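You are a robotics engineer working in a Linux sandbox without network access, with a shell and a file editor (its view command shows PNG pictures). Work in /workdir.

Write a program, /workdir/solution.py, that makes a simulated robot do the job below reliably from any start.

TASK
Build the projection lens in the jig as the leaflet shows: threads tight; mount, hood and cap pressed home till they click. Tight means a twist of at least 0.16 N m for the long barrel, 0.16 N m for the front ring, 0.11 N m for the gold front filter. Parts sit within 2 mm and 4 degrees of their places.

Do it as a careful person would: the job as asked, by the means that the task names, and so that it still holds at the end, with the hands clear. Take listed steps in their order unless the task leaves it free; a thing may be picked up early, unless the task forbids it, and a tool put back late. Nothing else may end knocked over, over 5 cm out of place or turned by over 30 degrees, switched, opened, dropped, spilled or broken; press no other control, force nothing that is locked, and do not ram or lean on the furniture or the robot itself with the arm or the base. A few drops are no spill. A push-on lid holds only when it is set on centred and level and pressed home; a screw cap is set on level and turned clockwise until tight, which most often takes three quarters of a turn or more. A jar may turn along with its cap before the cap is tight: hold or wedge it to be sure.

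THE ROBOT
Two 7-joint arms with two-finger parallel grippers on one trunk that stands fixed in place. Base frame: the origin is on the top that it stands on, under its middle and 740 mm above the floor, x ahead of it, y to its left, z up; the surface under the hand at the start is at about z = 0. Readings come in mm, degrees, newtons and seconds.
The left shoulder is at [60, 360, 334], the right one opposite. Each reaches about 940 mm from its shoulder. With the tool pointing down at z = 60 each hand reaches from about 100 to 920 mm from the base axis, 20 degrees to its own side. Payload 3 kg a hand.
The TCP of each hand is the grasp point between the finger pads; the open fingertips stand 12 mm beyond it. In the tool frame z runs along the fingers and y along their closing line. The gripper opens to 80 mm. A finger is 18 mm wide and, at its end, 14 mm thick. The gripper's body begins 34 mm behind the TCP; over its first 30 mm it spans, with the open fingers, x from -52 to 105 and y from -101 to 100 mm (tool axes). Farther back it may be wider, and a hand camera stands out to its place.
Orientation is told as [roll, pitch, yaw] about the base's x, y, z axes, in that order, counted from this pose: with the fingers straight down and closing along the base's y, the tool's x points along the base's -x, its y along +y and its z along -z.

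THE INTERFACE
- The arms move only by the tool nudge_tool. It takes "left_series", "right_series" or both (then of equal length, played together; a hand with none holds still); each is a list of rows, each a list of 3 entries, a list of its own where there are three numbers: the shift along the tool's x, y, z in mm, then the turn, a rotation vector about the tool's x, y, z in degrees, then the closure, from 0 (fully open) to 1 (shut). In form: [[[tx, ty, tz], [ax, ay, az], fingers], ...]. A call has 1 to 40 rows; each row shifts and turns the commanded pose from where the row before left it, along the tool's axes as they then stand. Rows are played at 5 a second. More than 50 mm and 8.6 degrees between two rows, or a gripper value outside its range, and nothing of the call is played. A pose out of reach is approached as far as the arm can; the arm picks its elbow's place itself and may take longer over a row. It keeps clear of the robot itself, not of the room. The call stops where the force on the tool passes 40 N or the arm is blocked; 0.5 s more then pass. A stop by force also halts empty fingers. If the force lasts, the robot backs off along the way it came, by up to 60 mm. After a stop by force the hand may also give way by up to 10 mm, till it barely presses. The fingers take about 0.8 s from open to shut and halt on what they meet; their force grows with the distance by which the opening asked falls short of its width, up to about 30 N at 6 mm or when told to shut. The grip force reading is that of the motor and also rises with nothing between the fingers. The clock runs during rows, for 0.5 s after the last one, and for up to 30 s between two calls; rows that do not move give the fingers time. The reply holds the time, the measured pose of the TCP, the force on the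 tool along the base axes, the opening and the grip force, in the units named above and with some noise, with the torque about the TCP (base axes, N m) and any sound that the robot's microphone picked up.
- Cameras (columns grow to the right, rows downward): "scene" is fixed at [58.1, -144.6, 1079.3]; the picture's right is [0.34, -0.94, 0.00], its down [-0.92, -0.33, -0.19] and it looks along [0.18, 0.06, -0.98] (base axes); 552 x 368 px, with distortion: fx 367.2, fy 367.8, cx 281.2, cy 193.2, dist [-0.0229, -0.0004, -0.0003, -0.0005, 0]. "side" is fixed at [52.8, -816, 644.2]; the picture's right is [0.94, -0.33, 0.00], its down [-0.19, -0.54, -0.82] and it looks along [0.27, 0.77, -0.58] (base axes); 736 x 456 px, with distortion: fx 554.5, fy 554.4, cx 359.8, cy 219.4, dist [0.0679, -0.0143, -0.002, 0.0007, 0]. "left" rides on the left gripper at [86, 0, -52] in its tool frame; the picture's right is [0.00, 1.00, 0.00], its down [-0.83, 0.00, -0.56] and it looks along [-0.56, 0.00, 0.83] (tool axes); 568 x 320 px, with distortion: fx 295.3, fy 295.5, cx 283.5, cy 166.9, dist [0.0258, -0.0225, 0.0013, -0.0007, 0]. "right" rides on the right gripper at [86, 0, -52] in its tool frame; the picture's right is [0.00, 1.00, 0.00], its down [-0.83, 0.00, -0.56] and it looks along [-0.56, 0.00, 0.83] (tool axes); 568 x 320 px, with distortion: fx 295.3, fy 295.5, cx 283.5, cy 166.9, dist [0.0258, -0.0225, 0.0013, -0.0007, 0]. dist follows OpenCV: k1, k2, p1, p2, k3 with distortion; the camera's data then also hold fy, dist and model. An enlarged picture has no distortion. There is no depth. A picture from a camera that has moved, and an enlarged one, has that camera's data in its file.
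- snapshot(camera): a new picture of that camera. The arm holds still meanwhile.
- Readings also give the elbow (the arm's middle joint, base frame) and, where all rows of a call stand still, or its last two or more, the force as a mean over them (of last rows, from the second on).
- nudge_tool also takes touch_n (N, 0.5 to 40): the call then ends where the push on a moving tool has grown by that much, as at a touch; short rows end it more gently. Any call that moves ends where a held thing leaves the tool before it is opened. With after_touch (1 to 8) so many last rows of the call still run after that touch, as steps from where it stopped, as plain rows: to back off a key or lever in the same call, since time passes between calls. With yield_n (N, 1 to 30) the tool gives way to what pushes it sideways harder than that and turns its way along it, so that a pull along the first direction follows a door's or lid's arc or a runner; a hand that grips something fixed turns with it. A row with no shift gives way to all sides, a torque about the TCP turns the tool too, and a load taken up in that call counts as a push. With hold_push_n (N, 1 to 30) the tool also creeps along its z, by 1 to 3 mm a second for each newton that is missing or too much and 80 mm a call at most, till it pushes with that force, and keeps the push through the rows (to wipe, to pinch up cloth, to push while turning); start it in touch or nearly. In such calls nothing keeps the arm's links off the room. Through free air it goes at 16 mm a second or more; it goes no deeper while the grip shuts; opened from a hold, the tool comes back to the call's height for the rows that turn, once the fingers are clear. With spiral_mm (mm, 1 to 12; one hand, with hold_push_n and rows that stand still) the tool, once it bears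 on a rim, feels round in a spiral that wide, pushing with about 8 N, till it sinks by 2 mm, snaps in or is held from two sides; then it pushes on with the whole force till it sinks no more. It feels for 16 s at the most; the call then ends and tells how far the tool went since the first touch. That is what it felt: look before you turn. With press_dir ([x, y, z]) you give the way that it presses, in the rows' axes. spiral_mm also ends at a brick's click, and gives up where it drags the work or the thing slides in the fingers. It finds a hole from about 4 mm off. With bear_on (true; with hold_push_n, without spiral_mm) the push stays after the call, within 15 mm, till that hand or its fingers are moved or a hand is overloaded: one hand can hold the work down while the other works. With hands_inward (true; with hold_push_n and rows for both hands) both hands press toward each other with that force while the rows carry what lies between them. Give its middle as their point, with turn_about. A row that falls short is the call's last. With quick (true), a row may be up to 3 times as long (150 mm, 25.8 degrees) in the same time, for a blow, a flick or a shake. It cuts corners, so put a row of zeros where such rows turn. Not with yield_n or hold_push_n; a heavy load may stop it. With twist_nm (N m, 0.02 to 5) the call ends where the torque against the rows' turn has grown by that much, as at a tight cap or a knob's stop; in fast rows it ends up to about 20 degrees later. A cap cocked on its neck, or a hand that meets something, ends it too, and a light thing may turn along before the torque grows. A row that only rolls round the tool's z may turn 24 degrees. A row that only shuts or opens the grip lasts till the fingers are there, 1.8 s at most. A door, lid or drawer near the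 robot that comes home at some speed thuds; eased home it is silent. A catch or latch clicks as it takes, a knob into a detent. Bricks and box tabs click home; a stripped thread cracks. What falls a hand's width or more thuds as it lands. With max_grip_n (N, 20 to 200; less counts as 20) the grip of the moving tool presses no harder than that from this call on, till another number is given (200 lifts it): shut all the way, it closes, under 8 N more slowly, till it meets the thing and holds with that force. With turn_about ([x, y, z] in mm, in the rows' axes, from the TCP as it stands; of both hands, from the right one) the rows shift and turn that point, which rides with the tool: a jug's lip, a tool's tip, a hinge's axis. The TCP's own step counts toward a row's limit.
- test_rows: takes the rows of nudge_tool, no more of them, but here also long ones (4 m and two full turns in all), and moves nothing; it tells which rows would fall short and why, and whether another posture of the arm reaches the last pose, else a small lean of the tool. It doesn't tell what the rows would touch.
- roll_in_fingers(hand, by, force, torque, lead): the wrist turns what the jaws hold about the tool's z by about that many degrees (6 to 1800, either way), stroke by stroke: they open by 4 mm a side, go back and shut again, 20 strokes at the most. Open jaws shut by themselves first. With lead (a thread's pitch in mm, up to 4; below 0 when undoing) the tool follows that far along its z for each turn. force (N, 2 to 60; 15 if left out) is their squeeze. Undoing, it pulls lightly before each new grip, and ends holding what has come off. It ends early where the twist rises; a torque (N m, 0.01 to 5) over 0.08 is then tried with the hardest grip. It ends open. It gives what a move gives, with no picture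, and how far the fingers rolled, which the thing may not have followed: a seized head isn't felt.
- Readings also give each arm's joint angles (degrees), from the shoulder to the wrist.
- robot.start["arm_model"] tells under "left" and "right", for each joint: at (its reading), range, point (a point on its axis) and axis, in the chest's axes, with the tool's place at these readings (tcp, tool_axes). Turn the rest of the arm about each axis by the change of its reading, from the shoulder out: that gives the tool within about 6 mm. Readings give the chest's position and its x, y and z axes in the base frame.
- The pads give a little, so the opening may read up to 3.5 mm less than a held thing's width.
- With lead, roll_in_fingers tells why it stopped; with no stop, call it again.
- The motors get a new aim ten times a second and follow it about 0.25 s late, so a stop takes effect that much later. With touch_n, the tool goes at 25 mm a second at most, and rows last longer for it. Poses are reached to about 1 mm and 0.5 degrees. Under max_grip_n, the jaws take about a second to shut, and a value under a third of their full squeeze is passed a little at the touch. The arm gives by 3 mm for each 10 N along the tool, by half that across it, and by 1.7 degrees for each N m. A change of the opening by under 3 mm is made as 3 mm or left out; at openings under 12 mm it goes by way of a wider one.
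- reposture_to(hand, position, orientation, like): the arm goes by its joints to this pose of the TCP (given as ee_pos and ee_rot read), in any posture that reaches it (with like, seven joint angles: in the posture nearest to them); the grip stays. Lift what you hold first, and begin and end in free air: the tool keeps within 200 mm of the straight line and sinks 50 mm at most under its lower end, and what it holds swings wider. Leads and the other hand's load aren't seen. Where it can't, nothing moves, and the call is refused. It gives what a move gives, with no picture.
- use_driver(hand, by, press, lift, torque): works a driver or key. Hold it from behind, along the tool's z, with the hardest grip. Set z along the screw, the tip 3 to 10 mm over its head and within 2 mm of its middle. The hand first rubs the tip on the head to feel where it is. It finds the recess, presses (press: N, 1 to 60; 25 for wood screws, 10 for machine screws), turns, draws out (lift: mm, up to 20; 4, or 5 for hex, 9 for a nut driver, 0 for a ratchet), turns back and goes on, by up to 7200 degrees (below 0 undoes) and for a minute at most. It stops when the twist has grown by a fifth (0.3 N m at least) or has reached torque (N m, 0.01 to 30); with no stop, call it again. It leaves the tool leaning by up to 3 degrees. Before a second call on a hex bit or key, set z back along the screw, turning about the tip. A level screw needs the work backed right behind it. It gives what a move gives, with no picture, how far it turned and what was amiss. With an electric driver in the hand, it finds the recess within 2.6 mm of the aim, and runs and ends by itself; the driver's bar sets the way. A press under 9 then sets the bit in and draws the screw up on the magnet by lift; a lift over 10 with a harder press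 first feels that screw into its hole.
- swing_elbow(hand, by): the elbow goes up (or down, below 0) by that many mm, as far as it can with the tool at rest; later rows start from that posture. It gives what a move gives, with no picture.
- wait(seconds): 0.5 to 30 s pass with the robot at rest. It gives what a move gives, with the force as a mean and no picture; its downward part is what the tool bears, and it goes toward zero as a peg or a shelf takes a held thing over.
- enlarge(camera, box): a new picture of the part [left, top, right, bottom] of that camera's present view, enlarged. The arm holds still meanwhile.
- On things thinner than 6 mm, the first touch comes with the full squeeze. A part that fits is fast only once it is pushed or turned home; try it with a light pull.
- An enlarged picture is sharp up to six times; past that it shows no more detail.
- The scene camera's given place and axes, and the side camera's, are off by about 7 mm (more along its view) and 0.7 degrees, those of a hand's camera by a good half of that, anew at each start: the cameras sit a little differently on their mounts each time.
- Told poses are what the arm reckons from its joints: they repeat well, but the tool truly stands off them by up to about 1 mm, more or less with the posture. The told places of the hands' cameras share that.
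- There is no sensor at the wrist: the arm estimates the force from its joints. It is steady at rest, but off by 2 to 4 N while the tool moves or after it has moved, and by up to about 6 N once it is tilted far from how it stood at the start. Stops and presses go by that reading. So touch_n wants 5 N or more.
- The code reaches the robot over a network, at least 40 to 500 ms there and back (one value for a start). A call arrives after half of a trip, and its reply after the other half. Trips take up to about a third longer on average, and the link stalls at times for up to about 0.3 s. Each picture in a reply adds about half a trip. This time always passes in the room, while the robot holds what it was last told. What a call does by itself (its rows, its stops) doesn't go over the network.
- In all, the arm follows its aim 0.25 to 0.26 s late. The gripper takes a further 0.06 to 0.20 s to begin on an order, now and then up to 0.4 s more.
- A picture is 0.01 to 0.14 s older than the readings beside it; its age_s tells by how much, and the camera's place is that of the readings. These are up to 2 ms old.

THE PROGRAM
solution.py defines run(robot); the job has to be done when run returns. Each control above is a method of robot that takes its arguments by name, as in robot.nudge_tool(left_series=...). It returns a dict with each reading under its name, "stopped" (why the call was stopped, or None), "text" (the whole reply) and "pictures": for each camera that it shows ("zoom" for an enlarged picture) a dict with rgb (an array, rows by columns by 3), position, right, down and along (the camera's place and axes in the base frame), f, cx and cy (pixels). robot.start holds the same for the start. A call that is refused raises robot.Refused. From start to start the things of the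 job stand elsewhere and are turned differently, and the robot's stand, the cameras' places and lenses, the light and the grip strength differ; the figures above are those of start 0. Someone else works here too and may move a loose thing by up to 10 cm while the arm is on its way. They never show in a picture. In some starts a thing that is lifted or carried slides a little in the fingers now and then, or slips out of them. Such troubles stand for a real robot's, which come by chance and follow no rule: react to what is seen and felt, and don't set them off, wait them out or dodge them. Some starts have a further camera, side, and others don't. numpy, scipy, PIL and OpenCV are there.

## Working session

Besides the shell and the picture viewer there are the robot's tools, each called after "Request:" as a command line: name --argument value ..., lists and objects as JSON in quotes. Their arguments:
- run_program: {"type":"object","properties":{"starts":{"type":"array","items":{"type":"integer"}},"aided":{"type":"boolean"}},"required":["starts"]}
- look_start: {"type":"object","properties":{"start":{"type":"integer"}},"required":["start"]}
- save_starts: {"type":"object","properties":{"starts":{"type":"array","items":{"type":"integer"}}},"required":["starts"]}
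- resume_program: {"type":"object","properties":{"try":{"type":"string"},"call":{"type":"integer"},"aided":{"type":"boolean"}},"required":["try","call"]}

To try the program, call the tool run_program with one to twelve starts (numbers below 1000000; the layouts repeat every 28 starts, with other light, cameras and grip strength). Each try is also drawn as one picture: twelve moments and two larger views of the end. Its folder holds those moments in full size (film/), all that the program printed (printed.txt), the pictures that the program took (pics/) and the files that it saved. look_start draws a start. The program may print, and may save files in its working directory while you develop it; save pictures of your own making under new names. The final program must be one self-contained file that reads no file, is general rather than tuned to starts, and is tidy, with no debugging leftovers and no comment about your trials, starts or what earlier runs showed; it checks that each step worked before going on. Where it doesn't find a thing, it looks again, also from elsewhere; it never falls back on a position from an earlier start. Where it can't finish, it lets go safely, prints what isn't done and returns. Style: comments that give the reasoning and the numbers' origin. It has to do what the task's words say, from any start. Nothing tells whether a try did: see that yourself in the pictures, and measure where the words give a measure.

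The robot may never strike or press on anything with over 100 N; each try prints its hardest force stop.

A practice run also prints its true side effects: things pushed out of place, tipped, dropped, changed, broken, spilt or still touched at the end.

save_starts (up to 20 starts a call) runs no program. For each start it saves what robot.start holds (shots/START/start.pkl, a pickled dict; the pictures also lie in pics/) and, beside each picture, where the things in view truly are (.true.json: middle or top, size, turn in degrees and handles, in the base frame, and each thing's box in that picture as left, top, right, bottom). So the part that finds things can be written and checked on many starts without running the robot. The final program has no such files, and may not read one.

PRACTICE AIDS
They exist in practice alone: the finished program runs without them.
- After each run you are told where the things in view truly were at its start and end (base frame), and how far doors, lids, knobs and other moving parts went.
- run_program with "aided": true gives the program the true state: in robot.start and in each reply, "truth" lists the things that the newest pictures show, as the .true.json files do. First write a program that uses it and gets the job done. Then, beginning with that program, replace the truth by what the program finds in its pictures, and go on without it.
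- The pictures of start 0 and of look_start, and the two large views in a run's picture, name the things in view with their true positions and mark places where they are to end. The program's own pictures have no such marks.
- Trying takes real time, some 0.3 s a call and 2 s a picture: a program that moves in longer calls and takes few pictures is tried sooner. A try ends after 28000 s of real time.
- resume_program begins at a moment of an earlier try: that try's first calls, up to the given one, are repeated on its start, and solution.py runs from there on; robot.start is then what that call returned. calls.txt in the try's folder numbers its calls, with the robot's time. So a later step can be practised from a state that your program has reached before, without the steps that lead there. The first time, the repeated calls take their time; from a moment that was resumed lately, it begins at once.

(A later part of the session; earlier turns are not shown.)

```bash
cd /workdir; ls dev; wc -l dev/*.py; ls runs | tail -5; cat dev/build.sh; cat dev/cut.sh; cat dev/ev.sh
```

```text
base0.py
brief.sh
build.sh
cut.sh
ev.sh
hard.txt
mk.sh
off.py
p0_head.py
p1_parts.py
p2_motion.py
p3_vision.py
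p4_survey.py
p5_job.py
sheet.py
shots.py
tail.py
tmp_consts.py
vis0.py
x_a.py
x_b.py
x_b0.py
x_c.py
x_common.py
x_d.py
x_e.py
x_f.py
x_g.py
x_g0.py
x_h.py
x_i.py
x_m.py
x_s.py
   43 dev/base0.py
   19 dev/off.py
   19 dev/p0_head.py
   80 dev/p1_parts.py
  293 dev/p2_motion.py
  143 dev/p3_vision.py
  242 dev/p4_survey.py
  457 dev/p5_job.py
   12 dev/sheet.py
    7 dev/shots.py
   81 dev/tail.py
    6 dev/tmp_consts.py
   38 dev/vis0.py
   42 dev/x_a.py
   21 dev/x_b.py
   23 dev/x_b0.py
   15 dev/x_c.py
   42 dev/x_common.py
    9 dev/x_d.py
    8 dev/x_e.py
   16 dev/x_f.py
   25 dev/x_g.py
   15 dev/x_g0.py
    8 dev/x_h.py
   12 dev/x_i.py
   17 dev/x_m.py
   33 dev/x_s.py
 1726 total
045_start116
045_start118
045_start119
045_start120
046_start118
#!/bin/sh
# build.sh [extra files] -> solution.py
cd /workdir/dev; cat p0_head.py p1_parts.py p2_motion.py p3_vision.py p4_survey.py p5_job.py "$@" > ../solution.py; python3 -m py_compile ../solution.py; wc -l ../solution.py
#!/bin/sh
# cut.sh RUN 'start pattern' [lines] : compact log from that pattern on
awk -v p="$2" '$0~p{f=1} f' runs/$1/log.txt | grep -v "test:\|things (" | sed "s/stopped in row//; s/the force on the tool.*/force/; s/{.touch_n.: \([0-9]*\).0}/tch\1/; s/^ *//; s/ yaw.*tilt/ tilt/; s/ t[0-9]* / /; s/nudg //; s/{.by.: \([0-9.]*\), .force.: \([0-9]*\), .torque.: \([0-9.]*\), .lead.: 1.0}/by\1 f\2 q\3/; s/ (\(left\|right\) hand)//; s/, / /g; s/  */ /g" | cut -c1-${4:-150} | head -${3:-40}
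#!/bin/sh
# ev.sh RUN [from] : events only
awk -v p="${2:-set_up}" '$0~p{f=1} f' runs/$1/log.txt | grep "HEARD\|^!!\|  cal \|> put_on\|> screw\|> thumb\|> lift_and\|> set_down\|> survey\| roll " | sed "s/^ *//; s/{.*}//; s/\] \[.*) w [0-9.]*/]/; s/ t[0-9]* / /; s/, / /g; s/  */ /g; s/ nudg [0-9]*//; s/ roll 0/ roll/; s/ it has come off.*/ OFF/; s/ the twist at.*/ TW/; s/ stopped in.*//; s/HEARD //; s/> put_on /\n/; s/> lift_and_press.*/LP/; s/> thumb.*/TH/; s/> screw.*/SCREW/; s/ *$//" | tr '\n' '|' | sed 's/||/\n/g'; echo
```

```bash
cd /workdir; cat dev/p0_head.py dev/p1_parts.py dev/p2_motion.py
```

```text
"""Builds the projection lens in its jig, in the order that the leaflet shows.

The hand cameras find the parts, the jig and the leaflet, and each camera is calibrated on the jig. Every part
is looked at again just before it is gripped, lowered by touch, and measured once it is in place. Clicks are
counted by ear and threads are tightened by torque. Units are mm, degrees, N and N m, in the base frame.
"""

import dataclasses
import functools
import itertools
import math
import re

import cv2
import numpy as np
from scipy import ndimage
from scipy.optimize import least_squares
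from scipy.spatial.transform import Rotation

# --------------------------------------------------------------------------- the things of the job

# Sizes and colours are measured in calibrated close-ups. A colour is told against the blue mat beside it, so
# that light and colour cast drop out: log brightness, log red over green, log blue over green.
BLACK, SILVER, WHITE = (-0.60, 0.30, -0.20), (0.48, 0.30, -0.21), (0.58, 0.32, -0.25)
GOLD, RED, ORANGE = (0.0, 0.53, -1.02), (-0.18, 1.19, -0.27), (0.0, 0.86, -0.91)
GREEN, BLUE = (-0.18, -0.42, -0.75), (-0.09, -0.11, 0.36)
PURPLE_GLASS, BLUE_GLASS = (-0.05, 0.45, 0.26), (-0.08, 0.11, 0.16)
TEAL_GLASS, GREY_GLASS = (-0.05, -0.09, -0.16), (-0.27, 0.23, 0.01)
SHADE, DEEP_SHADE = (-0.35, 0.05, -0.02), (-0.95, 0.06, -0.03)      # the mat, seen through a ring


@dataclasses.dataclass(frozen=True)
class Part:
    """Heights count from the part's foot as it stands on the table, which is also how it goes into the lens."""
    name: str
    joint: str          # how it is put on: stack, slide, screw or click
    radius: float
    height: float
    grip: float         # height of the TCP; the fingertips then stay clear of whatever the part sits on
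    width: float        # what the jaws read on it
    seat: float         # height of its foot in the finished lens
    travel: float       # how far above that it first comes to rest: on its thread or on its catch
    rims: tuple         # radius and height of the circles that show as edges from above
    paint: tuple        # radius, height and colour of circles on its faces


def cell(name, seat, colour, glass):
    return Part(name, "stack", 20, 16.5, 17.5, 39.2, seat, 0, ((19.9, 15.9), (16.7, 15.7), (13.8, 11.6)),
                ((18.4, 16.4, colour), (8, 12, glass)))


def spacer(seat):
    return Part("spacer ring", "stack", 20, 14.5, 17.5, 39.2, seat, 0, ((19.9, 13.9), (16.7, 13.8), (13.7, 9.6)),
                ((18.4, 14.4, SILVER), (3, 9, SHADE)))


MOUNT = Part("square mount", "click", 20, 20, 19, 39.2, 10, 1.3, ((19.3, 19.4), (16.7, 19.4), (12.7, 15.1)),
             ((18.2, 19.8, SILVER), (7, 15, GREY_GLASS), (24.5, 5, SILVER)))
BARREL = Part("long barrel", "screw", 27, 95, 80, 46.6, 17.5, 3, ((23.2, 93.9), (16.7, 95)), ((20.5, 95, BLACK),))
FILTER = Part("gold front filter", "screw", 26, 14, 17.5, 50.9, 116, 1.7, ((25.6, 13.2), (20.9, 12.9)),
              ((23.3, 13.5, GOLD), (15, 13, PURPLE_GLASS)))
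HOOD = Part("lens hood", "click", 29.5, 28, 22, 58.5, 120, 1.5, ((29.1, 27.6), (26.2, 27.2)),
            ((27.8, 28, BLACK), (8, 0, DEEP_SHADE)))
CAP = Part("white cap", "click", 29, 15, 18, 57.2, 142, 1.3, ((28.6, 14.3), (23, 15)), ((26, 14.8, WHITE), (15, 14.5, WHITE)))

# The leaflet's steps 2 to 17. Each cell and spacer has a spigot that sinks 4.5 mm into the one below.
STEPS = (
    MOUNT,
    cell("gold cell", 25.5, GOLD, PURPLE_GLASS),
    spacer(37.5),
    cell("red cell", 47.5, RED, BLUE_GLASS),
    Part("aperture stop", "stack", 20, 14.5, 17.5, 39.2, 59.5, 0, ((19.9, 13.8), (16.8, 13.5), (6.9, 8.6)),
         ((18.4, 14.4, BLACK), (11, 9, BLACK))),
    cell("green cell", 69.5, GREEN, PURPLE_GLASS),
    spacer(81.5),
    cell("blue cell", 91.5, BLUE, TEAL_GLASS),
    BARREL,
    Part("aperture ring", "slide", 27.5, 16, 15, 53.2, 27, 0, ((26.8, 15.6), (23.7, 15)), ((25.3, 15.8, SILVER), (8, 0, SHADE))),
    Part("orange trim ring", "slide", 27.5, 11, 14, 53.2, 43, 0, ((26.9, 10.5), (23.7, 10)), ((25.2, 11, ORANGE), (8, 0, SHADE))),
    Part("focus ring", "slide", 28, 44, 38, 55.3, 54, 0, ((27.4, 43.6), (23.7, 43)), ((25.7, 43.5, BLACK), (8, 10, DEEP_SHADE))),
    Part("front ring", "screw", 27.5, 21, 18, 53.8, 99, 3, ((26.7, 20.1), (23.2, 19.7), (17.6, 15.6)),
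         ((25.3, 21, BLACK), (20, 16.3, BLACK))),
    FILTER,
    HOOD,
    CAP,
)

# The barrel on its side rests on the flange and on the far end of the tube, so its axis dips toward that end.
LYING_BARREL = dataclasses.replace(BARREL, height=54, grip=25, rims=(), paint=())
TUBE_RADIUS, FLANGE_LENGTH, BAND_LENGTH, BARREL_DIP = 23.7, 9.5, 12.0, 2.0
MOUNT_HALF, MOUNT_PLATE = 27.0, 5.0
PITCH = 1.0                     # of all three threads

JIG_PLATE = np.array([54.0, 64.0])                  # half sizes
FRAME_TOP = 15.1
FRAME_OUTER, FRAME_INNER = 35.3, 27.3               # half sizes of the pale frame round the pocket
TOWER_RADIUS = 31.0
LEAFLET_WIDTH, LEAFLET_TOP, LEAFLET_SLOPE = 420.0, 275.0, math.radians(61)



class Trouble(Exception):
    """The job cannot go on."""


class Mishap(Trouble):
    """A part is not where or how it should be; a new look at the table and a new try may mend that."""


# --------------------------------------------------------------------------- poses

# A pose is (x, y, z, yaw, lean). The lean is a turn about the fingers' closing line; a positive
# one raises the camera, and at 34 degrees the camera looks straight down.
FINGERS_DOWN = np.diag([-1.0, 1.0, -1.0])
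CAMERA_AT = np.array([86.4, 0.0, -52.5])                                    # in the tool's frame, as the robot tells it
CAMERA_AXES = Rotation.from_euler("zy", (90, -34.2), degrees=True).as_matrix()  # the picture's right, its down and the view
TIP = 12.0                      # the fingertips stand this far beyond the TCP
TOUCH = 5.0                     # the least force that stands out from the reading's own error, though not always
BUMP = 10.0                     # a force that this error does not reach


def unit(degrees):
    return np.array([math.cos(math.radians(degrees)), math.sin(math.radians(degrees))])


def bearing(v):
    return math.degrees(math.atan2(v[1], v[0]))


def wrap(degrees, period=360.0):
    return (degrees + period / 2) % period - period / 2


def about_z(degrees):
    """The matrix of a turn about z, or one for each of many turns."""
    c, s = np.cos(np.radians(degrees)), np.sin(np.radians(degrees))
    return np.stack([c, -s, 0 * c, s, c, 0 * c, 0 * c, 0 * c, 0 * c + 1], -1).reshape(np.shape(degrees) + (3, 3))


def tool_axes(pose):
    angles = np.asarray(pose)[..., [4, 3]]
    return Rotation.from_euler("yz", angles, degrees=True).as_matrix() @ FINGERS_DOWN


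def shifted(pose, by):
    out = np.array(pose, float)
    out[:len(by)] += by
    return out


def backed(pose, mm):
    """The pose drawn back along the fingers."""
    return shifted(pose, -mm * tool_axes(pose)[:, 2])


def raised(pose, z):
    return np.r_[pose[:2], z, pose[3:]]


def cramped(pose):
    """Whether the hand is so near the trunk and the shoulders that it may not be free to rise or to swing."""
    return bool(math.hypot(pose[0] - 60, max(0, abs(pose[1]) - 360)) < 240)


def between(a, b, mm, degrees):
    """Poses from a (left out) to b, at most so far apart."""
    n = max(1, math.ceil(np.linalg.norm(b[:3] - a[:3]) / mm), math.ceil(np.linalg.norm(b[3:] - a[3:]) / degrees))
    return [a + (b - a) * (i + 1) / n for i in range(n)]


def densified(poses, mm, degrees):
    return [p for a, b in zip(poses, poses[1:]) for p in between(a, b, mm, degrees)]


# --------------------------------------------------------------------------- the room

def box_points(xs, ys, zs, step):
    """Points on the faces of a box."""
    axes = [np.linspace(lo, hi, max(2, math.ceil(abs(hi - lo) / step) + 1)) for lo, hi in (xs, ys, zs)]
    grid = np.stack(np.meshgrid(*axes, indexing="ij"), -1).reshape(-1, 3)
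    return grid[((grid == [xs[0], ys[0], zs[0]]) | (grid == [xs[1], ys[1], zs[1]])).any(1)]


# The palm and the camera fill the span that the robot's description gives for the gripper's body.
PALM = np.vstack([box_points((-45, 45), (-101, 101), (-34, -44), 18), box_points((-52, 52), (-101, 101), (-45, -105), 30),
                  box_points((45, 106), (-24, 24), (-34, -80), 22)])


def finger_points(opening):
    """A finger is 18 mm wide and 14 mm thick at its end; it thickens toward the palm."""
    one = np.vstack([box_points((-9, 9), (0, 14), (TIP, -10), 9), box_points((-11, 11), (0, 26), (-16, -34), 13)])
    one[:, 1] += opening / 2
    return np.vstack([one, one * [1, -1, 1]])


def solid_distance(across, up):
    """Distance to a solid, given the distances outside its outline and above its top."""
    return np.hypot(np.maximum(across, 0), np.maximum(up, 0)) + np.minimum(np.maximum(across, up), 0)


class Room:
    """What the arms must keep clear of. The robot itself only keeps clear of its own body."""

    def __init__(self):
        self.table = None           # two corners; a wall rises behind its far edge
        self.leaflet = None         # x, y, z and yaw of the middle of its foot
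        self.jig = None             # x, y, z and yaw
        self.tower = 0.0            # top of what stands in the jig
        self.things = []

    def distance(self, points, without=()):
        """Distance from each point to the nearest thing that stands on the table."""
        xy, z = points[..., :2], points[..., 2]
        d = self.table[1, 0] - xy[..., 0]
        local = (xy - self.leaflet[:2]) @ about_z(self.leaflet[3])[:2, :2]
        face = np.maximum(z * math.cos(LEAFLET_SLOPE) - local[..., 0] * math.sin(LEAFLET_SLOPE), z - LEAFLET_TOP)
        d = np.minimum(d, solid_distance(abs(local[..., 1]) - LEAFLET_WIDTH / 2 - 5, face))
        if "jig" not in without:
            local = abs((xy - self.jig[:2]) @ about_z(self.jig[3])[:2, :2]) - JIG_PLATE
            d = np.minimum(d, solid_distance(local.max(-1), z - FRAME_TOP))
            d = np.minimum(d, solid_distance(np.linalg.norm(xy - self.jig[:2], axis=-1) - TOWER_RADIUS, z - self.tower))
        for thing in self.things:
            if thing not in without:
                d = np.minimum(d, solid_distance(thing.outside(xy), z - thing.top))
        return d

    def clearance(self, arm, poses, opening, load=None, without=()):
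        """Least room around the hand, the wrist and the load (points in the tool's frame) over these poses."""
        poses = np.atleast_2d(poses)
        axes = tool_axes(poses)
        local = np.vstack([PALM, finger_points(opening)] + ([] if load is None else [load]))
        points = poses[:, None, :3] + local @ axes.transpose(0, 2, 1)
        room = self.distance(points, without).min()
        # The wrist, as balls: its last joint lies 207 mm behind the TCP and 88 mm toward the shoulder.
        along = axes[:, :, 2]
        inward = np.r_[arm.base, 334.0] - poses[:, :3]
        inward -= along * (inward * along).sum(1, keepdims=True)
        inward /= np.linalg.norm(inward, axis=1, keepdims=True)
        side = np.cross(along, inward)
        balls = np.stack([poses[:, :3] - back * along + off * inward + out * side for back, off, out in
                          ((135, 0, 0), (207, 0, 0), (207, 88, 0), (207, 88, 60), (207, 88, -60))], 1)
        room = min(room, self.distance(balls, without).min() - 58, balls[..., 2].min() - 58)
        # Low grasps bring the palm within a few mm of the table on purpose; only contact counts there.
        return -1.0 if points[:, :len(PALM), 2].min() < 1.0 else room


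# --------------------------------------------------------------------------- one arm

class Listener:
    """Passes calls on to the robot and keeps count of the catches that hold, by the sounds in its replies."""

    def __init__(self, robot):
        self.robot, self.start, self.clicks = robot, robot.start, 0

    def __getattr__(self, name):
        def call(**arguments):
            reply = getattr(self.robot, name)(**arguments)
            heard = str(reply.get("heard"))
            self.clicks += heard.count("snap") - heard.count("pop")
            return reply
        return call


class Arm:
    """Keeps track of the commanded pose and turns poses into rows."""

    def __init__(self, robot, name):
        self.robot, self.name = robot, name
        self.side = 1 if name == "left" else -1
        self.base = np.array(robot.start["arm_model"][name]["point"][0][:2]) + robot.start["chest position"][:2]
        self.opening = 80.0
        self.lens = np.zeros(6)     # how the camera truly sits on its mount; see Picture
        self.jig = None             # the jig's pose as this arm reckons it; the two differ by about 1 mm
        self.aim, self.aim_axes = np.zeros(5), FINGERS_DOWN
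        self.trail = []             # the poses by which it came in from open space
        self.note(robot.start, lost=True)

    def note(self, reply, lost=False):
        """Take in a reply. After a stop or a push the commanded pose is only known to be near the measured one."""
        self.reply = reply
        self.at = np.array(reply[self.name + "_ee_pos"], float)
        self.axes = Rotation.from_euler("xyz", reply[self.name + "_ee_rot"], degrees=True).as_matrix() @ FINGERS_DOWN
        self.force = np.array(reply[self.name + "_ft_force"], float)
        self.width = reply[self.name + "_grip_width"]
        if lost:
            # The last joint tells how far the yaw is wound.
            self.aim[3] = bearing(self.at[:2] - self.base) + self.side * reply[self.name + "_joint angles"][6]
            self.follow(1.0)
            self.readings = 0
        return reply

    def follow(self, share):
        """Move the belief about the commanded pose by that share toward the measured pose."""
        turn = Rotation.from_matrix(self.axes @ self.aim_axes.T).as_rotvec()
        self.aim_axes = axes = Rotation.from_rotvec(share * turn).as_matrix() @ self.aim_axes
        yaw = self.aim[3] + wrap(bearing(axes[:, 1]) - 90 - self.aim[3])
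        lean = math.degrees(math.atan2(axes[2, 0], -axes[2, 2]))
        self.aim = np.r_[self.aim[:3] + share * (self.at - self.aim[:3]), yaw, lean]

    def rows(self, poses):
        at, axes, rows = self.aim[:3], self.aim_axes, []
        for pose in poses:
            new = tool_axes(pose)
            turn = Rotation.from_matrix(axes.T @ new).as_rotvec(degrees=True)
            rows.append([(axes.T @ (pose[:3] - at)).tolist(), turn.tolist(), 1 - self.opening / 80])
            at, axes = pose[:3], new
        return rows

    def play(self, poses, **options):
        """One row for each pose. Tells whether all were played to their end."""
        for i in range(0, len(poses), 40):
            part = poses[i:i + 40]
            reply = self.robot.nudge_tool(**{self.name + "_series": self.rows(part)}, **options)
            self.aim, self.aim_axes = np.array(part[-1], float), tool_axes(part[-1])
            cut = bool(reply["stopped"]) or "out of reach" in reply["text"]
            self.note(reply, lost=cut)
            if cut:
                return False
        return True

    def line(self, *poses, step=30.0):
        """Straight moves through free air, step mm a row. Rows are relative and a push leaves the commanded pose
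        up to 10 mm beyond the measured one, so each such move also serves to find out where the command stands."""
        poses = densified([self.aim, *poses], step, 7.0)
        done = self.play(poses + poses[-1:])        # one more row lets the arm settle
        if not done:
            poses = poses[:np.argmin([np.linalg.norm(pose - self.aim) for pose in poses])]
        for pose in poses:
            self.trail = self.trail * cramped(pose) + [pose]
        if done:
            self.readings = 1 if np.linalg.norm(self.at - self.aim[:3]) > 1.5 else self.readings + 1
            self.follow(1 / min(self.readings, 3))
        return done

    def feel(self, pose, step, force):
        """Go toward the pose, step mm a row; tells whether something was touched on the way."""
        return not self.play(between(self.aim, pose, step, 3.0), touch_n=force)

    def grip(self, opening):
        self.opening = float(np.clip(opening, 0, 80))
        self.play([self.aim] * 2)

    def roll(self, degrees, force, torque):
        """Turn what lies between the fingers clockwise down a thread. Tells how far, and whether it met that torque."""
        reply = self.note(self.robot.roll_in_fingers(hand=self.name, by=degrees, force=force, torque=torque, lead=PITCH), lost=True)
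        self.opening = self.width
        return reply.get("fingers rolled", 0), "twist" in (reply["stopped"] or "")

    def falls_short(self, poses):
        """Which of these poses the hand would miss on its way through them, for a joint's end or the robot's body."""
        text = self.robot.test_rows(**{self.name + "_series": self.rows(poses)})["text"]
        if "every row is in reach" in text:
            return []
        listed = re.search(r"fall short: row (\d+(?:, \d+)*)", text)
        return [int(row) - 1 for row in listed[1].split(",")] if listed else [0]

    def yaw_near(self, xy, yaw):
        """The same yaw, wound to the middle of the last joint's range, and how far off that middle it is.
        The joint runs 164 degrees either way from a yaw 45 degrees inward of the arm's own bearing."""
        middle = bearing(np.asarray(xy) - self.base) - 45 * self.side
        return middle + wrap(yaw - middle), abs(wrap(yaw - middle))

    def swing(self, a, b):
        """Poses from a to b on an arc around the arm's base, which a straight line might cut."""
        def polar(p):
            return np.r_[np.linalg.norm(p[:2] - self.base), bearing(p[:2] - self.base), p[2:]]
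        n = max(1, math.ceil(np.linalg.norm(b[:2] - a[:2]) / 120), math.ceil(abs(b[3] - a[3]) / 90))
        steps = [polar(a) + (polar(b) - polar(a)) * (i + 1) / n for i in range(n)]
        return [np.r_[self.base + s[0] * unit(s[1]), s[2:]] for s in steps]

    def ways(self, goal):
        """Ways to the goal, the plainest first. The last ones begin by backing out the way that the hand came."""
        yield from self.ways_between(self.aim, goal)
        back = [pose for pose in self.trail[-2::-1] if pose[2] > min(self.aim[2], 80)]
        if back:
            yield from (back + way for way in self.ways_between(back[-1], goal))

    def ways_between(self, a, b):
        """Higher and higher ways, turning on the way, before or after it."""
        def roomy(p, z):
            # The elbow folds up fully when the hand is within about 300 mm of the base.
            out = p[:2] - self.base
            return np.r_[self.base + out * max(1, 340 / np.linalg.norm(out)), z, p[3:]]
        # The lowest of these heights is above every loose part, even one that has been moved.
        for z_a, z_b in dict.fromkeys((max(a[2], z), max(b[2], z)) for z in (85, 110, 160, 220, 290, 360)):
            up, over = roomy(a, z_a), roomy(b, z_b)
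            yield [up] + self.swing(up, over) + [b]
            if abs(a[3] - b[3]) + abs(a[4] - b[4]) > 20:
                hub = (up + over) / 2
                hub[0] = max(hub[0], 340)
                before, after = np.r_[hub[:3], a[3:]], np.r_[hub[:3], b[3:]]
                yield [up] + self.swing(up, before) + self.swing(before, after) + self.swing(after, over) + [b]
```

```bash
cd /workdir; cat dev/p5_job.py; cat dev/tail.py
```

```text
# --------------------------------------------------------------------------- the job

PARK = (500.0, 480.0, 350.0)                    # left hand; the right one mirrors y
# x, y and lean of the left hand's views from z = 330. Mirrored, they cover the table as far as the hands reach.
VIEWS = ((540, 330, 20), (420, 400, 36), (300, 140, 40), (470, 40, 25))
MORE_VIEWS = ((600, 250, 15), (540, 500, 22), (300, 520, 42), (300, 60, 45))
# Distance from the TCP, yaw inward from the arm's bearing, and lean of the views that calibrate a camera on the jig.
JIG_VIEWS = ((150, -45, 0), (62, -90, 0), (62, 0, 0), (120, 0, 25), (62, 90, 0), (120, 110, 25), (150, 135, 0), (62, 180, 0))
GAP = 16.0                                      # the open jaws are so much wider than the part
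TIGHT = 0.24                                    # half as much again as asked; at about 0.3 the mount's catch lets go
STAND_UP_LEAN = 45.0                            # half of the quarter turn, so that the palm clears the table at both ends


class Hold:
    """A part in a hand."""

    def __init__(self, arm, thing):
        self.arm, self.part = arm, thing.part
        self.yaw, self.lean = thing.pose[3] - arm.aim[3], round(arm.aim[4])
        self.foot = (thing.pose[:3] - arm.at) @ arm.axes * [1, 0, 1]        # closing has centred it between the fingers
        self.points = (thing.hull() - thing.pose[:3]) @ arm.axes + self.foot

    def pose(self, foot, yaw):
        """The hand's pose that puts the part's foot there."""
        pose = np.r_[foot, yaw, self.lean]
        return shifted(pose, -tool_axes(pose) @ self.foot)

    def stand_up(self):
        """From now on, poses hold the barrel upright on its flange."""
        flange = [-BARREL.height / 2, 0, LYING_BARREL.grip + BARREL.height / 2 * math.sin(math.radians(BARREL_DIP))]
        self.foot = self.foot + flange @ tool_axes([0, 0, 0, 0, self.lean])
        self.part, self.lean = BARREL, self.lean - 90 - BARREL_DIP


def grasps(thing, arm):
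    """Grasps on a thing, each with the cost of the extra handling that it brings. Close to an arm's base a hand
    has to lean; the part is then moved to a free place and taken anew from straight above."""
    part, found = thing.part, []
    if part is LYING_BARREL:
        for turn, lean in itertools.product((0, 180), (0, 25, STAND_UP_LEAN, 52, -20)):
            yaw = thing.pose[3] + turn
            # A leaning palm has to hang over the barrel's end.
            place = thing.pose[:2] + 30 * np.sign(lean) * unit(yaw)
            found.append((0 if (turn, lean) == (0, STAND_UP_LEAN) else 60 + abs(lean), np.r_[place, thing.pose[2] + part.grip, yaw, lean]))
    else:
        for yaw, lean in itertools.product(range(0, 360, 15), (0, 25, 35, 45, 52, -12, -24)):
            corner = TIP * math.cos(math.radians(lean)) + 9 * abs(math.sin(math.radians(lean)))    # the fingers' lowest edge
            found.append((60 * (lean != 0) + abs(lean), np.r_[thing.pose[:2], thing.pose[2] + part.grip + corner - TIP, yaw, lean]))
    for cost, pose in found:
        pose[3], wound = arm.yaw_near(pose[:2], pose[3])
        wrist = np.linalg.norm(backed(pose, 207)[:2] - arm.base)
        if 255 < wrist < 810:
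            other_shoulder = np.linalg.norm(pose[:2] - arm.base * [1, -1])
            yield cost + 0.06 * wound + 0.2 * max(0, 290 - wrist, wrist - 700) + 0.3 * max(0, 330 - other_shoulder), pose


def look_back(part):
    """How far the hand stands back from a grasp for the camera to see the whole part."""
    return 75.0 if part is LYING_BARREL else part.height - part.grip + 40


class Job:
    def __init__(self, robot):
        self.robot = Listener(robot)
        self.arms = [Arm(self.robot, name) for name in ("left", "right")]
        self.room = Room()
        self.working = None         # the arm that is not parked
        self.hold = None
        self.placed = []            # the parts in the jig
        self.done = 0               # how many of them are fastened and checked
        self.drift = np.zeros(2)    # how far the top of the lens stands off the jig's middle
        self.tries = 0

    # ----------------------------------------------------------------------- moving

    def route(self, arm, goal, then=(), without=()):
        """A clear way to the goal, from which the arm also reaches the poses that follow; or None."""
        def room(poses):
            return self.room.clearance(arm, poses, arm.width, self.hold and self.hold.points, without)
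        need = min(10.0, room([arm.aim, goal]) - 1)
        for way in arm.ways(goal):
            if room(densified([arm.aim, *way], 15, 10)) > need:
                short = arm.falls_short([*way, *then])
                if not short:
                    return way
                if short[0] >= len(way) - 1:        # it is the goal itself, so no other way will do
                    break
        return None

    def move(self, arm, *poses, step=40.0):
        arrived = arm.line(*poses, step=step)
        self.check_hold()
        if not arrived:
            raise Mishap(f"the {arm.name} arm was stopped: {arm.reply['stopped'] or 'out of reach'}")

    def travel(self, arm, goal, without=()):
        way = self.route(arm, goal, without=without)
        if way is None:
            raise Mishap(f"there is no clear way for the {arm.name} arm")
        self.move(arm, *way)

    def park(self, arm):
        goal = np.array([PARK[0], PARK[1] * arm.side, PARK[2], 0, 0])
        way = self.room.jig is not None and self.route(arm, goal)
        self.move(arm, *(way or [raised(arm.aim, max(arm.aim[2], 340)), goal]))

    def use(self, arm):
        """One arm works at a time; the other waits high at its own side."""
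        if self.working not in (None, arm):
            self.park(self.working)
        self.working = arm

    # ----------------------------------------------------------------------- looking

    def overviews(self, views):
        """Takes each hand through these views, and yields the arm and its picture at each."""
        tower = [] if self.room.jig is None else [np.vstack([circle(TOWER_RADIUS, z, 16)[0] + self.room.jig[:3]
                                                            for z in (0, self.room.tower)])]
        for arm in sorted(self.arms, key=lambda arm: arm is not self.working):
            self.use(arm)
            self.park(arm)
            for x, y, lean in views:
                self.move(arm, np.array([x, y * arm.side, 330.0, 0, lean]))
                yield arm, photo(arm, screens=tower)

    def set_up(self):
        """Find the table, the leaflet and the jig, and calibrate both cameras on the jig."""
        for arm in self.arms:
            self.park(arm)
        pictures = []
        for views in (VIEWS, MORE_VIEWS):
            pictures += [picture for _, picture in self.overviews(views)]
            self.room.table, self.room.leaflet, self.room.jig = furniture(pictures)
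            if self.room.jig is not None:
                break
        else:
            raise Trouble("the jig is not to be seen")
        for arm in reversed(self.arms):
            self.use(arm)
            self.calibrate(arm)
        self.room.jig = np.mean([arm.jig for arm in self.arms], 0)

    def calibrate(self, arm):
        middle, pictures = self.room.jig[:3] + [0, 0, FRAME_TOP], []
        for extra in (0, -25):
            for distance, turn, lean in JIG_VIEWS:
                pose = backed(np.r_[middle, bearing(middle[:2] - arm.base) - arm.side * (turn + extra), lean], distance)
                way = self.room.clearance(arm, pose, arm.width) > 10 and self.route(arm, pose)
                if way:
                    self.move(arm, *way)
                    pictures.append(photo(arm, middle, 60))
            lens, jig, error = calibrate(pictures, self.room.jig)
            if error < 0.3:
                arm.lens, arm.jig = lens, jig
                return
        raise Trouble(f"the {arm.name} camera's views of the jig do not agree")

    def survey(self):
        """Find the parts that are still loose."""
        wanted, sightings = STEPS[len(self.placed):], []
        self.room.things = []
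        for views in (VIEWS, MORE_VIEWS):
            for arm, picture in self.overviews(views):
                for xy, half in blobs(picture):
                    # The robot's own mast stands at the origin.
                    if half < 42 and np.linalg.norm(xy) > 60 and self.room.distance(np.r_[xy, 0]) > 0:
                        sightings.append((photo(arm, np.r_[xy, 15], 58), xy, half))
            things = identify(sightings, wanted)
            if sum(thing.part is not None for thing in things) == len(wanted):
                break
        self.room.things = things

    def inspect(self, arm, part, foot):
        """Whether the part stands on top of the lens with its foot at that height. The camera looks down at
        about 50 degrees, so a part that stands too high seems nearly as far off the axis."""
        place = arm.jig[:3] + [0, 0, foot]
        self.room.tower = foot + part.height
        self.move(arm, np.r_[arm.aim[:2], place[2] + part.height + 40, arm.aim[3], 0])
        picture = photo(arm, place + [0, 0, part.height], 1.5 * part.radius)
        pose, score = fit(picture, part, np.r_[place, arm.jig[3]], 8, 6)
        off = pose[:2] - arm.jig[:2]
        if score < 0.45 or np.linalg.norm(off) > 2.8:
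            return False
        # Only loose cells can stand off the axis. The picture is about as sure as the place where one was let go.
        self.drift = 0.6 * off * (part.joint == "stack")
        return True

    # ----------------------------------------------------------------------- taking and setting down

    def check_hold(self):
        if self.hold and abs(self.hold.arm.width - self.hold.part.width) > 2.5:
            name, self.hold = self.hold.part.name, None
            raise Mishap(f"the {name} is no longer in the hand")

    def room_for(self, arm, thing, grasp):
        poses = [backed(grasp, mm) for mm in np.linspace(0, look_back(thing.part), 4)]
        return self.room.clearance(arm, poses, min(80, thing.part.width + GAP), without=[thing])

    def approach(self, thing):
        """Choose the best grasp that an arm can get to, and go to where the camera sees the thing from there."""
        options = []
        for arm in self.arms:
            for cost, grasp in grasps(thing, arm):
                room = self.room_for(arm, thing, grasp)
                if room > 2:
                    # Each new try comes from another side, in case a glint or a neighbour spoilt the last.
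                    other_side = 6 * math.cos(math.radians(grasp[3] + 100 * self.tries)) * (self.tries > 0)
                    options.append((cost + 3 * max(0, 14 - room) + 3 * (arm is not self.working) + other_side, arm, grasp))
        for _, arm, grasp in sorted(options, key=lambda option: option[0])[:60]:
            self.use(arm)
            arm.opening = min(80, thing.part.width + GAP)
            way = self.route(arm, backed(grasp, look_back(thing.part)), [grasp])
            # Close by the robot's own body, a pose that passed the test may still be missed by a few mm.
            if way and arm.line(*way, step=40):
                return arm, grasp
        raise Trouble(f"neither hand can get at the {thing.part.name}")

    def take(self, thing):
        """Look at the thing again from close by, then grip it and lift it."""
        arm, grasp = self.approach(thing)
        part, before = thing.part, np.r_[thing.pose[:2], arm.jig[2], thing.pose[3]]
        picture = photo(arm, before[:3] + [0, 0, part.grip], 60 if part is LYING_BARREL else 1.7 * part.radius)
        pose, score = fit(picture, part, before, 10, 8)
        if score < 0.4:
            raise Mishap(f"the {part.name} is not where it was seen")
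        turn = pose[3] - before[3] if part is LYING_BARREL else 0
        grasp = np.r_[pose[:3] + about_z(turn) @ (grasp[:3] - thing.pose[:3]), grasp[3] + turn, grasp[4]]
        thing.pose = pose
        self.move(arm, backed(grasp, look_back(part) - 12))
        if arm.feel(grasp, 2.5, BUMP):
            self.move(arm, backed(arm.aim, 40))
            raise Mishap(f"the hand met something on its way to the {part.name}")
        arm.grip(0)
        if abs(arm.width - part.width) > 1.5:
            width = arm.width
            self.let_go(arm, part)
            raise Mishap(f"the jaws closed to {width} mm, which is not the {part.name}")
        self.room.things.remove(thing)
        self.hold = Hold(arm, thing)
        self.move(arm, shifted(arm.aim, [0, 0, 30]), step=15)

    def let_go(self, arm, part):
        self.hold = None
        arm.grip(part.width + GAP)
        self.move(arm, backed(arm.aim, look_back(part)), step=20)

    def free_places(self):
        """Places for the held part, nearest first, from which it can be taken from above; with the hand's pose for each."""
        hold, arm = self.hold, self.hold.arm
        low, high = self.room.table + [[100, 100], [-100, -100]]
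        places = np.stack(np.meshgrid(np.arange(low[0], high[0], 25), np.arange(low[1], high[1], 25)), -1).reshape(-1, 2)
        for xy in sorted(places, key=lambda xy: np.linalg.norm(xy - arm.at[:2])):
            if cramped(xy) or not 330 < np.linalg.norm(xy - arm.base) < 620 or self.room.distance(np.r_[xy, 0]) < 60:
                continue
            for turn in (0, 45, -45, 90, -90, 135):
                pose = hold.pose(np.r_[xy, arm.jig[2]], bearing(xy - arm.base) - arm.side * turn)
                thing = Thing(hold.part, np.r_[xy, arm.jig[2], pose[3] + hold.yaw])
                if (self.room.clearance(arm, [backed(pose, look_back(hold.part)), shifted(pose, [0, 0, 25]), pose], 80, hold.points) > 12
                        and any(cost < 12 and self.room_for(arm, thing, grasp) > 12 for cost, grasp in grasps(thing, arm))):
                    yield thing, pose

    def set_down(self):
        hold, arm = self.hold, self.hold.arm
        for thing, pose in itertools.islice(self.free_places(), 0, 120, 3):       # every third, since neighbours fare alike
            way = self.route(arm, shifted(pose, [0, 0, 25]), [pose])
            if way:
                self.move(arm, *way)
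                if not arm.feel(shifted(pose, [0, 0, 7]), 2.0, BUMP):
                    arm.feel(shifted(pose, [0, 0, -3]), 1.0, TOUCH)
                self.check_hold()
                self.room.things.append(thing)
                self.let_go(arm, hold.part)
                return
        raise Trouble(f"there is no free place for the {hold.part.name}")

    def fetch(self, part):
        """Ends with the part upright in a hand that points straight down."""
        for _ in range(5):
            found = [thing for thing in self.room.things if thing.part and thing.part.name == part.name]
            if not found:
                raise Mishap(f"the {part.name} is not to be seen")
            self.take(min(found, key=lambda thing: np.linalg.norm(thing.pose[:2] - self.working.at[:2])))
            hold = self.hold
            if hold.part is not LYING_BARREL and hold.lean == 0:
                return
            if hold.part is LYING_BARREL and hold.lean == STAND_UP_LEAN and abs(wrap(hold.yaw)) < 10:
                hold.stand_up()
            self.set_down()
        raise Mishap(f"the {part.name} could not be taken from above")

    # ----------------------------------------------------------------------- putting on

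    def lower(self, part):
        """Lower the held part into its place. It is twisted to and fro on the way: sliding friction then leaves
        it free to find its way in. The last stroke is clockwise, so that it never works against a thread."""
        hold, arm = self.hold, self.hold.arm
        axis, rest, top = arm.jig[:2], arm.jig[2] + part.seat + part.travel, arm.jig[2] + max(self.room.tower, FRAME_TOP)
        if part.joint == "screw":
            # A thread pulls its part to the middle. A hand that still held it would lever the mount out of its catch.
            lowest = min(rest + 2, (rest + top) / 2)
        else:
            # The palm must stay above the barrel, so the narrow rings are let go on it and slide the rest of the way.
            lowest = max(rest - 3, top - 28 - part.grip)
        yaw, swing, stroke = bearing(axis - arm.base) - 45 * arm.side - 48, 96, 12
        if part is MOUNT:
            yaw, swing, stroke = yaw + wrap(arm.jig[3] - hold.yaw - yaw, 90) - 1.5, 3, 1

        def descent(off, start):
            # The cells have about 0.7 mm of play in each other. Each is drawn to the axis as it sinks in, or that would add up.
            shares = [(z, np.interp(z, [rest, max(rest + 1, min(start, top))], [0, 1])) for z in np.arange(lowest, start + 0.5)]
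            return [hold.pose(np.r_[axis + share * off, z], yaw + swing * abs(wrap(i, 2 * stroke)) / stroke)
                    for i, (z, share) in enumerate(shares)][::-1]

        off, start, reached = self.drift, top + 4, math.inf
        others = [self.drift + 1.8 * unit(angle) for angle in (0, 180, 90, 270)]
        self.travel(arm, shifted(descent(off, start)[0], [0, 0, 14]))
        while True:
            poses = descent(off, start)
            self.move(arm, poses[0], step=8)
            touched = not arm.play(poses[1:], touch_n=TOUCH)
            self.check_hold()
            foot = arm.at + arm.axes @ hold.foot
            if not touched or foot[2] < max(rest + 1.5, lowest + 1):
                return
            if foot[2] < reached - 0.3:         # a chamfer has steered the hand toward the hole; go on from there
                off, start, reached = foot[:2] - axis, foot[2], foot[2]
            elif others:
                self.move(arm, shifted(arm.aim, [0, 0, 3]))
                off, start = others.pop(), foot[2] + 3
            else:
                self.move(arm, hold.pose(np.r_[foot[:2], top + 18], arm.aim[3]), step=5)
                raise Mishap(f"the {part.name} catches {foot[2] - rest:.1f} mm above its place")

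    def put_on(self, part):
        self.fetch(part)
        arm = self.hold.arm
        self.lower(part)
        self.hold = None
        arm.grip(part.width + GAP)
        self.placed.append(part)
        top = BARREL if part.joint == "slide" else part
        if not self.inspect(arm, top, top.seat + (part.travel if top is part else 0)):
            raise Trouble(f"the {part.name} is not seated")

    # ----------------------------------------------------------------------- fastening

    def over_lens(self, arm, z):
        return np.r_[arm.jig[:2], arm.jig[2] + z, arm.aim[3], 0]

    def screw(self, arm, part):
        """Turn the part with a light grip until it has twice in a row refused to follow a firm twist."""
        rolled = firm = 0
        for _ in range(16):
            self.move(arm, self.over_lens(arm, part.seat + part.grip + 2), step=15)
            turned, met = arm.roll(720, 6, TIGHT)
            arm.grip(part.width + GAP)
            rolled += turned
            firm = firm + 1 if met and turned < 30 else 0
            if firm == 2:
                return
            if rolled > 360 * (part.travel / PITCH + 4):
                break
        raise Trouble(f"the {part.name} does not come tight")

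    def press(self, arm, start, limit):
        """Press straight down from that pose, step by step, until a catch clicks or the force is at the limit."""
        clicks, idle = self.robot.clicks, arm.force[2]
        for depth in np.arange(1.3, 20, 1.3):
            if not arm.play([shifted(start, [0, 0, -depth])]) or self.robot.clicks > clicks or arm.force[2] - idle > limit:
                break
        self.move(arm, shifted(start, [0, 0, min(0.0, arm.at[2] - start[2])]), step=4)

    def thumb(self, arm, part):
        """Press on the part's rim with both fingertips, which bear more force than a grip does."""
        top = part.seat + 1.5 + part.height + TIP
        self.move(arm, self.over_lens(arm, top + 8))
        arm.grip(2 * part.rims[0][0] - 16)
        self.move(arm, self.over_lens(arm, top + 1), step=5)
        self.press(arm, arm.aim, 33)
        self.move(arm, self.over_lens(arm, top + 8))
        arm.grip(part.width + GAP)

    def lift_and_press(self, arm, part):
        """A catch that has sprung only takes again once it has been lifted by 3 mm. The mount's pocket is 5 mm deep."""
        self.move(arm, self.over_lens(arm, part.seat + 1 + part.grip), step=15)
        arm.grip(0)
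        start, z = arm.aim, arm.at[2]
        for lift in range(2, 8):
            arm.play([shifted(start, [0, 0, lift])])
            if arm.at[2] - z > 3:
                break
        self.press(arm, shifted(start, [0, 0, 2]), 25)
        arm.grip(part.width + GAP)

    def latch(self, arm, fresh):
        """Go on until every catch in the lens has been heard to click and not to spring since. A twist or a
        sideways load on the tall lens easily springs the mount's catch. fresh: the top part is yet to be pressed home."""
        top = [part for part in self.placed if part.joint != "slide"][-1]
        wanted = sum(part.joint == "click" for part in self.placed)
        for remedy in [self.thumb] * fresh + [self.lift_and_press, self.thumb] * 8:
            if self.robot.clicks >= wanted:
                return
            remedy(arm, top)
        if self.robot.clicks < wanted:
            raise Trouble("a catch does not click")

    def fasten(self, part):
        arm = self.working
        if part.joint == "screw":
            self.screw(arm, part)
        if part.joint != "stack":               # loose cells are no handle to lift the mount by
            self.latch(arm, part.joint == "click")
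        if part.travel and not self.inspect(arm, part, part.seat):
            raise Trouble(f"the {part.name} is not home")

    # ----------------------------------------------------------------------- the whole

    def build(self):
        self.set_up()
        surveyed = False
        for part in STEPS:
            for self.tries in range(8):
                try:
                    if self.hold:
                        self.set_down()
                    if not surveyed:
                        self.survey()
                        surveyed = True
                    if len(self.placed) == self.done:
                        self.put_on(part)
                    self.fasten(part)
                    break
                except Mishap as mishap:
                    print(f"{mishap}; looking again")
                    surveyed = False
            else:
                raise Trouble(f"the {part.name} could not be put on")
            self.done += 1

    def withdraw(self):
        if self.hold:
            self.set_down()
        if self.working:
            self.park(self.working)


def run(robot):
    job = Job(robot)
    for stage in (job.build, job.withdraw):
        try:
            stage()
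        except (Trouble, robot.Refused) as trouble:
            print(f"Stopped: {trouble}.")
    left = [part.name for part in STEPS[job.done:]]
    print("Not done: " + ", ".join(left) + "." if left else "The lens is built.")


# ---- development only
import pickle, time, traceback
LOG = open('log.txt', 'w')
SHOTS = []
def fmt(x):
    if isinstance(x, np.ndarray): return str(np.round(x, 1).tolist())
    if isinstance(x, (float, np.floating)): return '%.2f' % x
    if isinstance(x, Part): return x.name + ('_' if x is LYING_BARREL else '')
    if isinstance(x, Arm): return x.name[0].upper()
    if isinstance(x, Thing): return '<%s %s>' % (fmt(x.part), fmt(x.pose))
    if isinstance(x, (tuple, list)): return '(' + ', '.join(fmt(y) for y in x) + ')'
    if isinstance(x, (Picture, Job)): return ''
    return str(x)
def log(*a): print(*[fmt(x) for x in a], file=LOG, flush=True)
STATE = dict(stage='', truth=None, n=0, t=0)
class Spy:
    def __init__(self, robot): self.r, self.start, self.Refused = robot, robot.start, robot.Refused
    def __getattr__(self, name):
        def call(**k):
            if STATE['n'] > 2500: raise RuntimeError('too many calls')
            r = getattr(self.r, name)(**k); STATE['n'] += 1; STATE['t'] = r.get('time_s', STATE['t'])
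            if name == 'enlarge':
                STATE['truth'] = r.get('truth'); STATE['data'] = r['pictures']['zoom']
                if r.get('heard'): log('      HEARD in enlarge', r['heard'])
            elif name == 'test_rows':
                if 'every row is in reach' not in r['text']: log('      test:', r['text'][:110].replace('\n', ' '))
            else:
                h = k.get('hand') or ('left' if 'left_series' in k else 'right'); rows = k.get(h + '_series', [])
                opts = {a: b for a, b in k.items() if 'series' not in a and a != 'hand'}
                log('     #%d t%.0f' % (STATE['n'], STATE['t']), h[0], name[:4], len(rows), opts or '', np.array(r[h + '_ee_pos']), np.array(r[h + '_ee_rot']), 'F', np.array(r[h + '_ft_force']),
                    'T', r[h + '_torque'], 'w', r[h + '_grip_width'], r.get('fingers rolled', ''), 'HEARD ' + str(r['heard']) if r.get('heard') else '', (r['stopped'] or '')[:60], 'SHORT' if 'out of reach' in r['text'] else '')
            return r
        return call
def spy(owner, name, show=True):
    inner = getattr(owner, name)
    def outer(*a, **k):
        log('>', name, *a[1:]); old, STATE['stage'] = STATE['stage'], name
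        try: out = inner(*a, **k)
        except Trouble as e: log('!!', name, e); raise
        finally: STATE['stage'] = old
        if out is not None: log('  <', name, out)
        if name == 'survey': log('  things', a[0].room.things)
        if name == 'calibrate': log('  cal', np.round(a[1].lens, 2).tolist(), a[1].jig)
        if name == 'take': log('  hold', a[0].hold.foot, a[0].hold.yaw, a[0].hold.lean); inhand(a[0], 'lifted')
        if name == 'fasten': log('  clicks', a[0].robot.clicks)
        return out
    setattr(owner, name, outer)
for _n in ('set_up', 'calibrate', 'survey', 'inspect', 'approach', 'take', 'set_down', 'lower', 'put_on', 'screw', 'thumb', 'lift_and_press', 'fasten', 'withdraw'): spy(Job, _n)
_photo = photo
def photo(arm, around=None, half=None, screens=(), tag=None):
    p = _photo(arm, around, half, screens); tag = tag or STATE['stage']
    if tag not in ('set_up', 'calibrate') and (tag != 'survey' or JOB[0].placed):
        SHOTS.append(dict(tag=tag, n=STATE['n'], arm=arm.name, data=STATE['data'], lens=arm.lens, jig=arm.jig, at=arm.at, axes=arm.axes, width=arm.width, truth=STATE['truth'], around=around,
                          placed=len(JOB[0].placed), foot=JOB[0].hold.foot if JOB[0].hold else None))
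    if STATE['truth'] and around is not None and tag not in ('survey', 'calibrate'):
        t = min(STATE['truth'], key=lambda t: np.linalg.norm(np.array(t['centre']) - around))
        log('     truth', t['name'], t['centre'], t['foot_top_z'], 'yaw', t.get('yaw'), 'tilt', t.get('tilt'), 'rel', (np.array(t['centre']) - arm.at) @ arm.axes)
    return p
_fit = fit
def fit(picture, part, near, reach, turn=180.0):
    pose, score = _fit(picture, part, near, reach, turn)
    if STATE['stage'] != 'survey': log('     fit', part, pose, score, 'misfit', misfit(picture, part, pose, score))
    return pose, score
def inhand(job, tag):
    if INHAND and job.hold: photo(job.hold.arm, job.hold.arm.at + job.hold.arm.axes @ [10, 0, 8], 40, tag=tag)
_travel = Job.travel
def travel(self, arm, goal, without=()):
    _travel(self, arm, goal, without); inhand(self, 'hover')
Job.travel = travel
JOB = []
_init = Job.__init__
def init(self, robot): _init(self, robot); JOB.append(self)
Job.__init__ = init
_run = run
def run(robot):
    try: _run(Spy(robot))
    except Exception: log(traceback.format_exc()); print(traceback.format_exc()[-200:])
    finally: pickle.dump(SHOTS, open('shots.pkl', 'wb')); print('calls', STATE['n'], 'time', STATE['t'])
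INHAND = True
```

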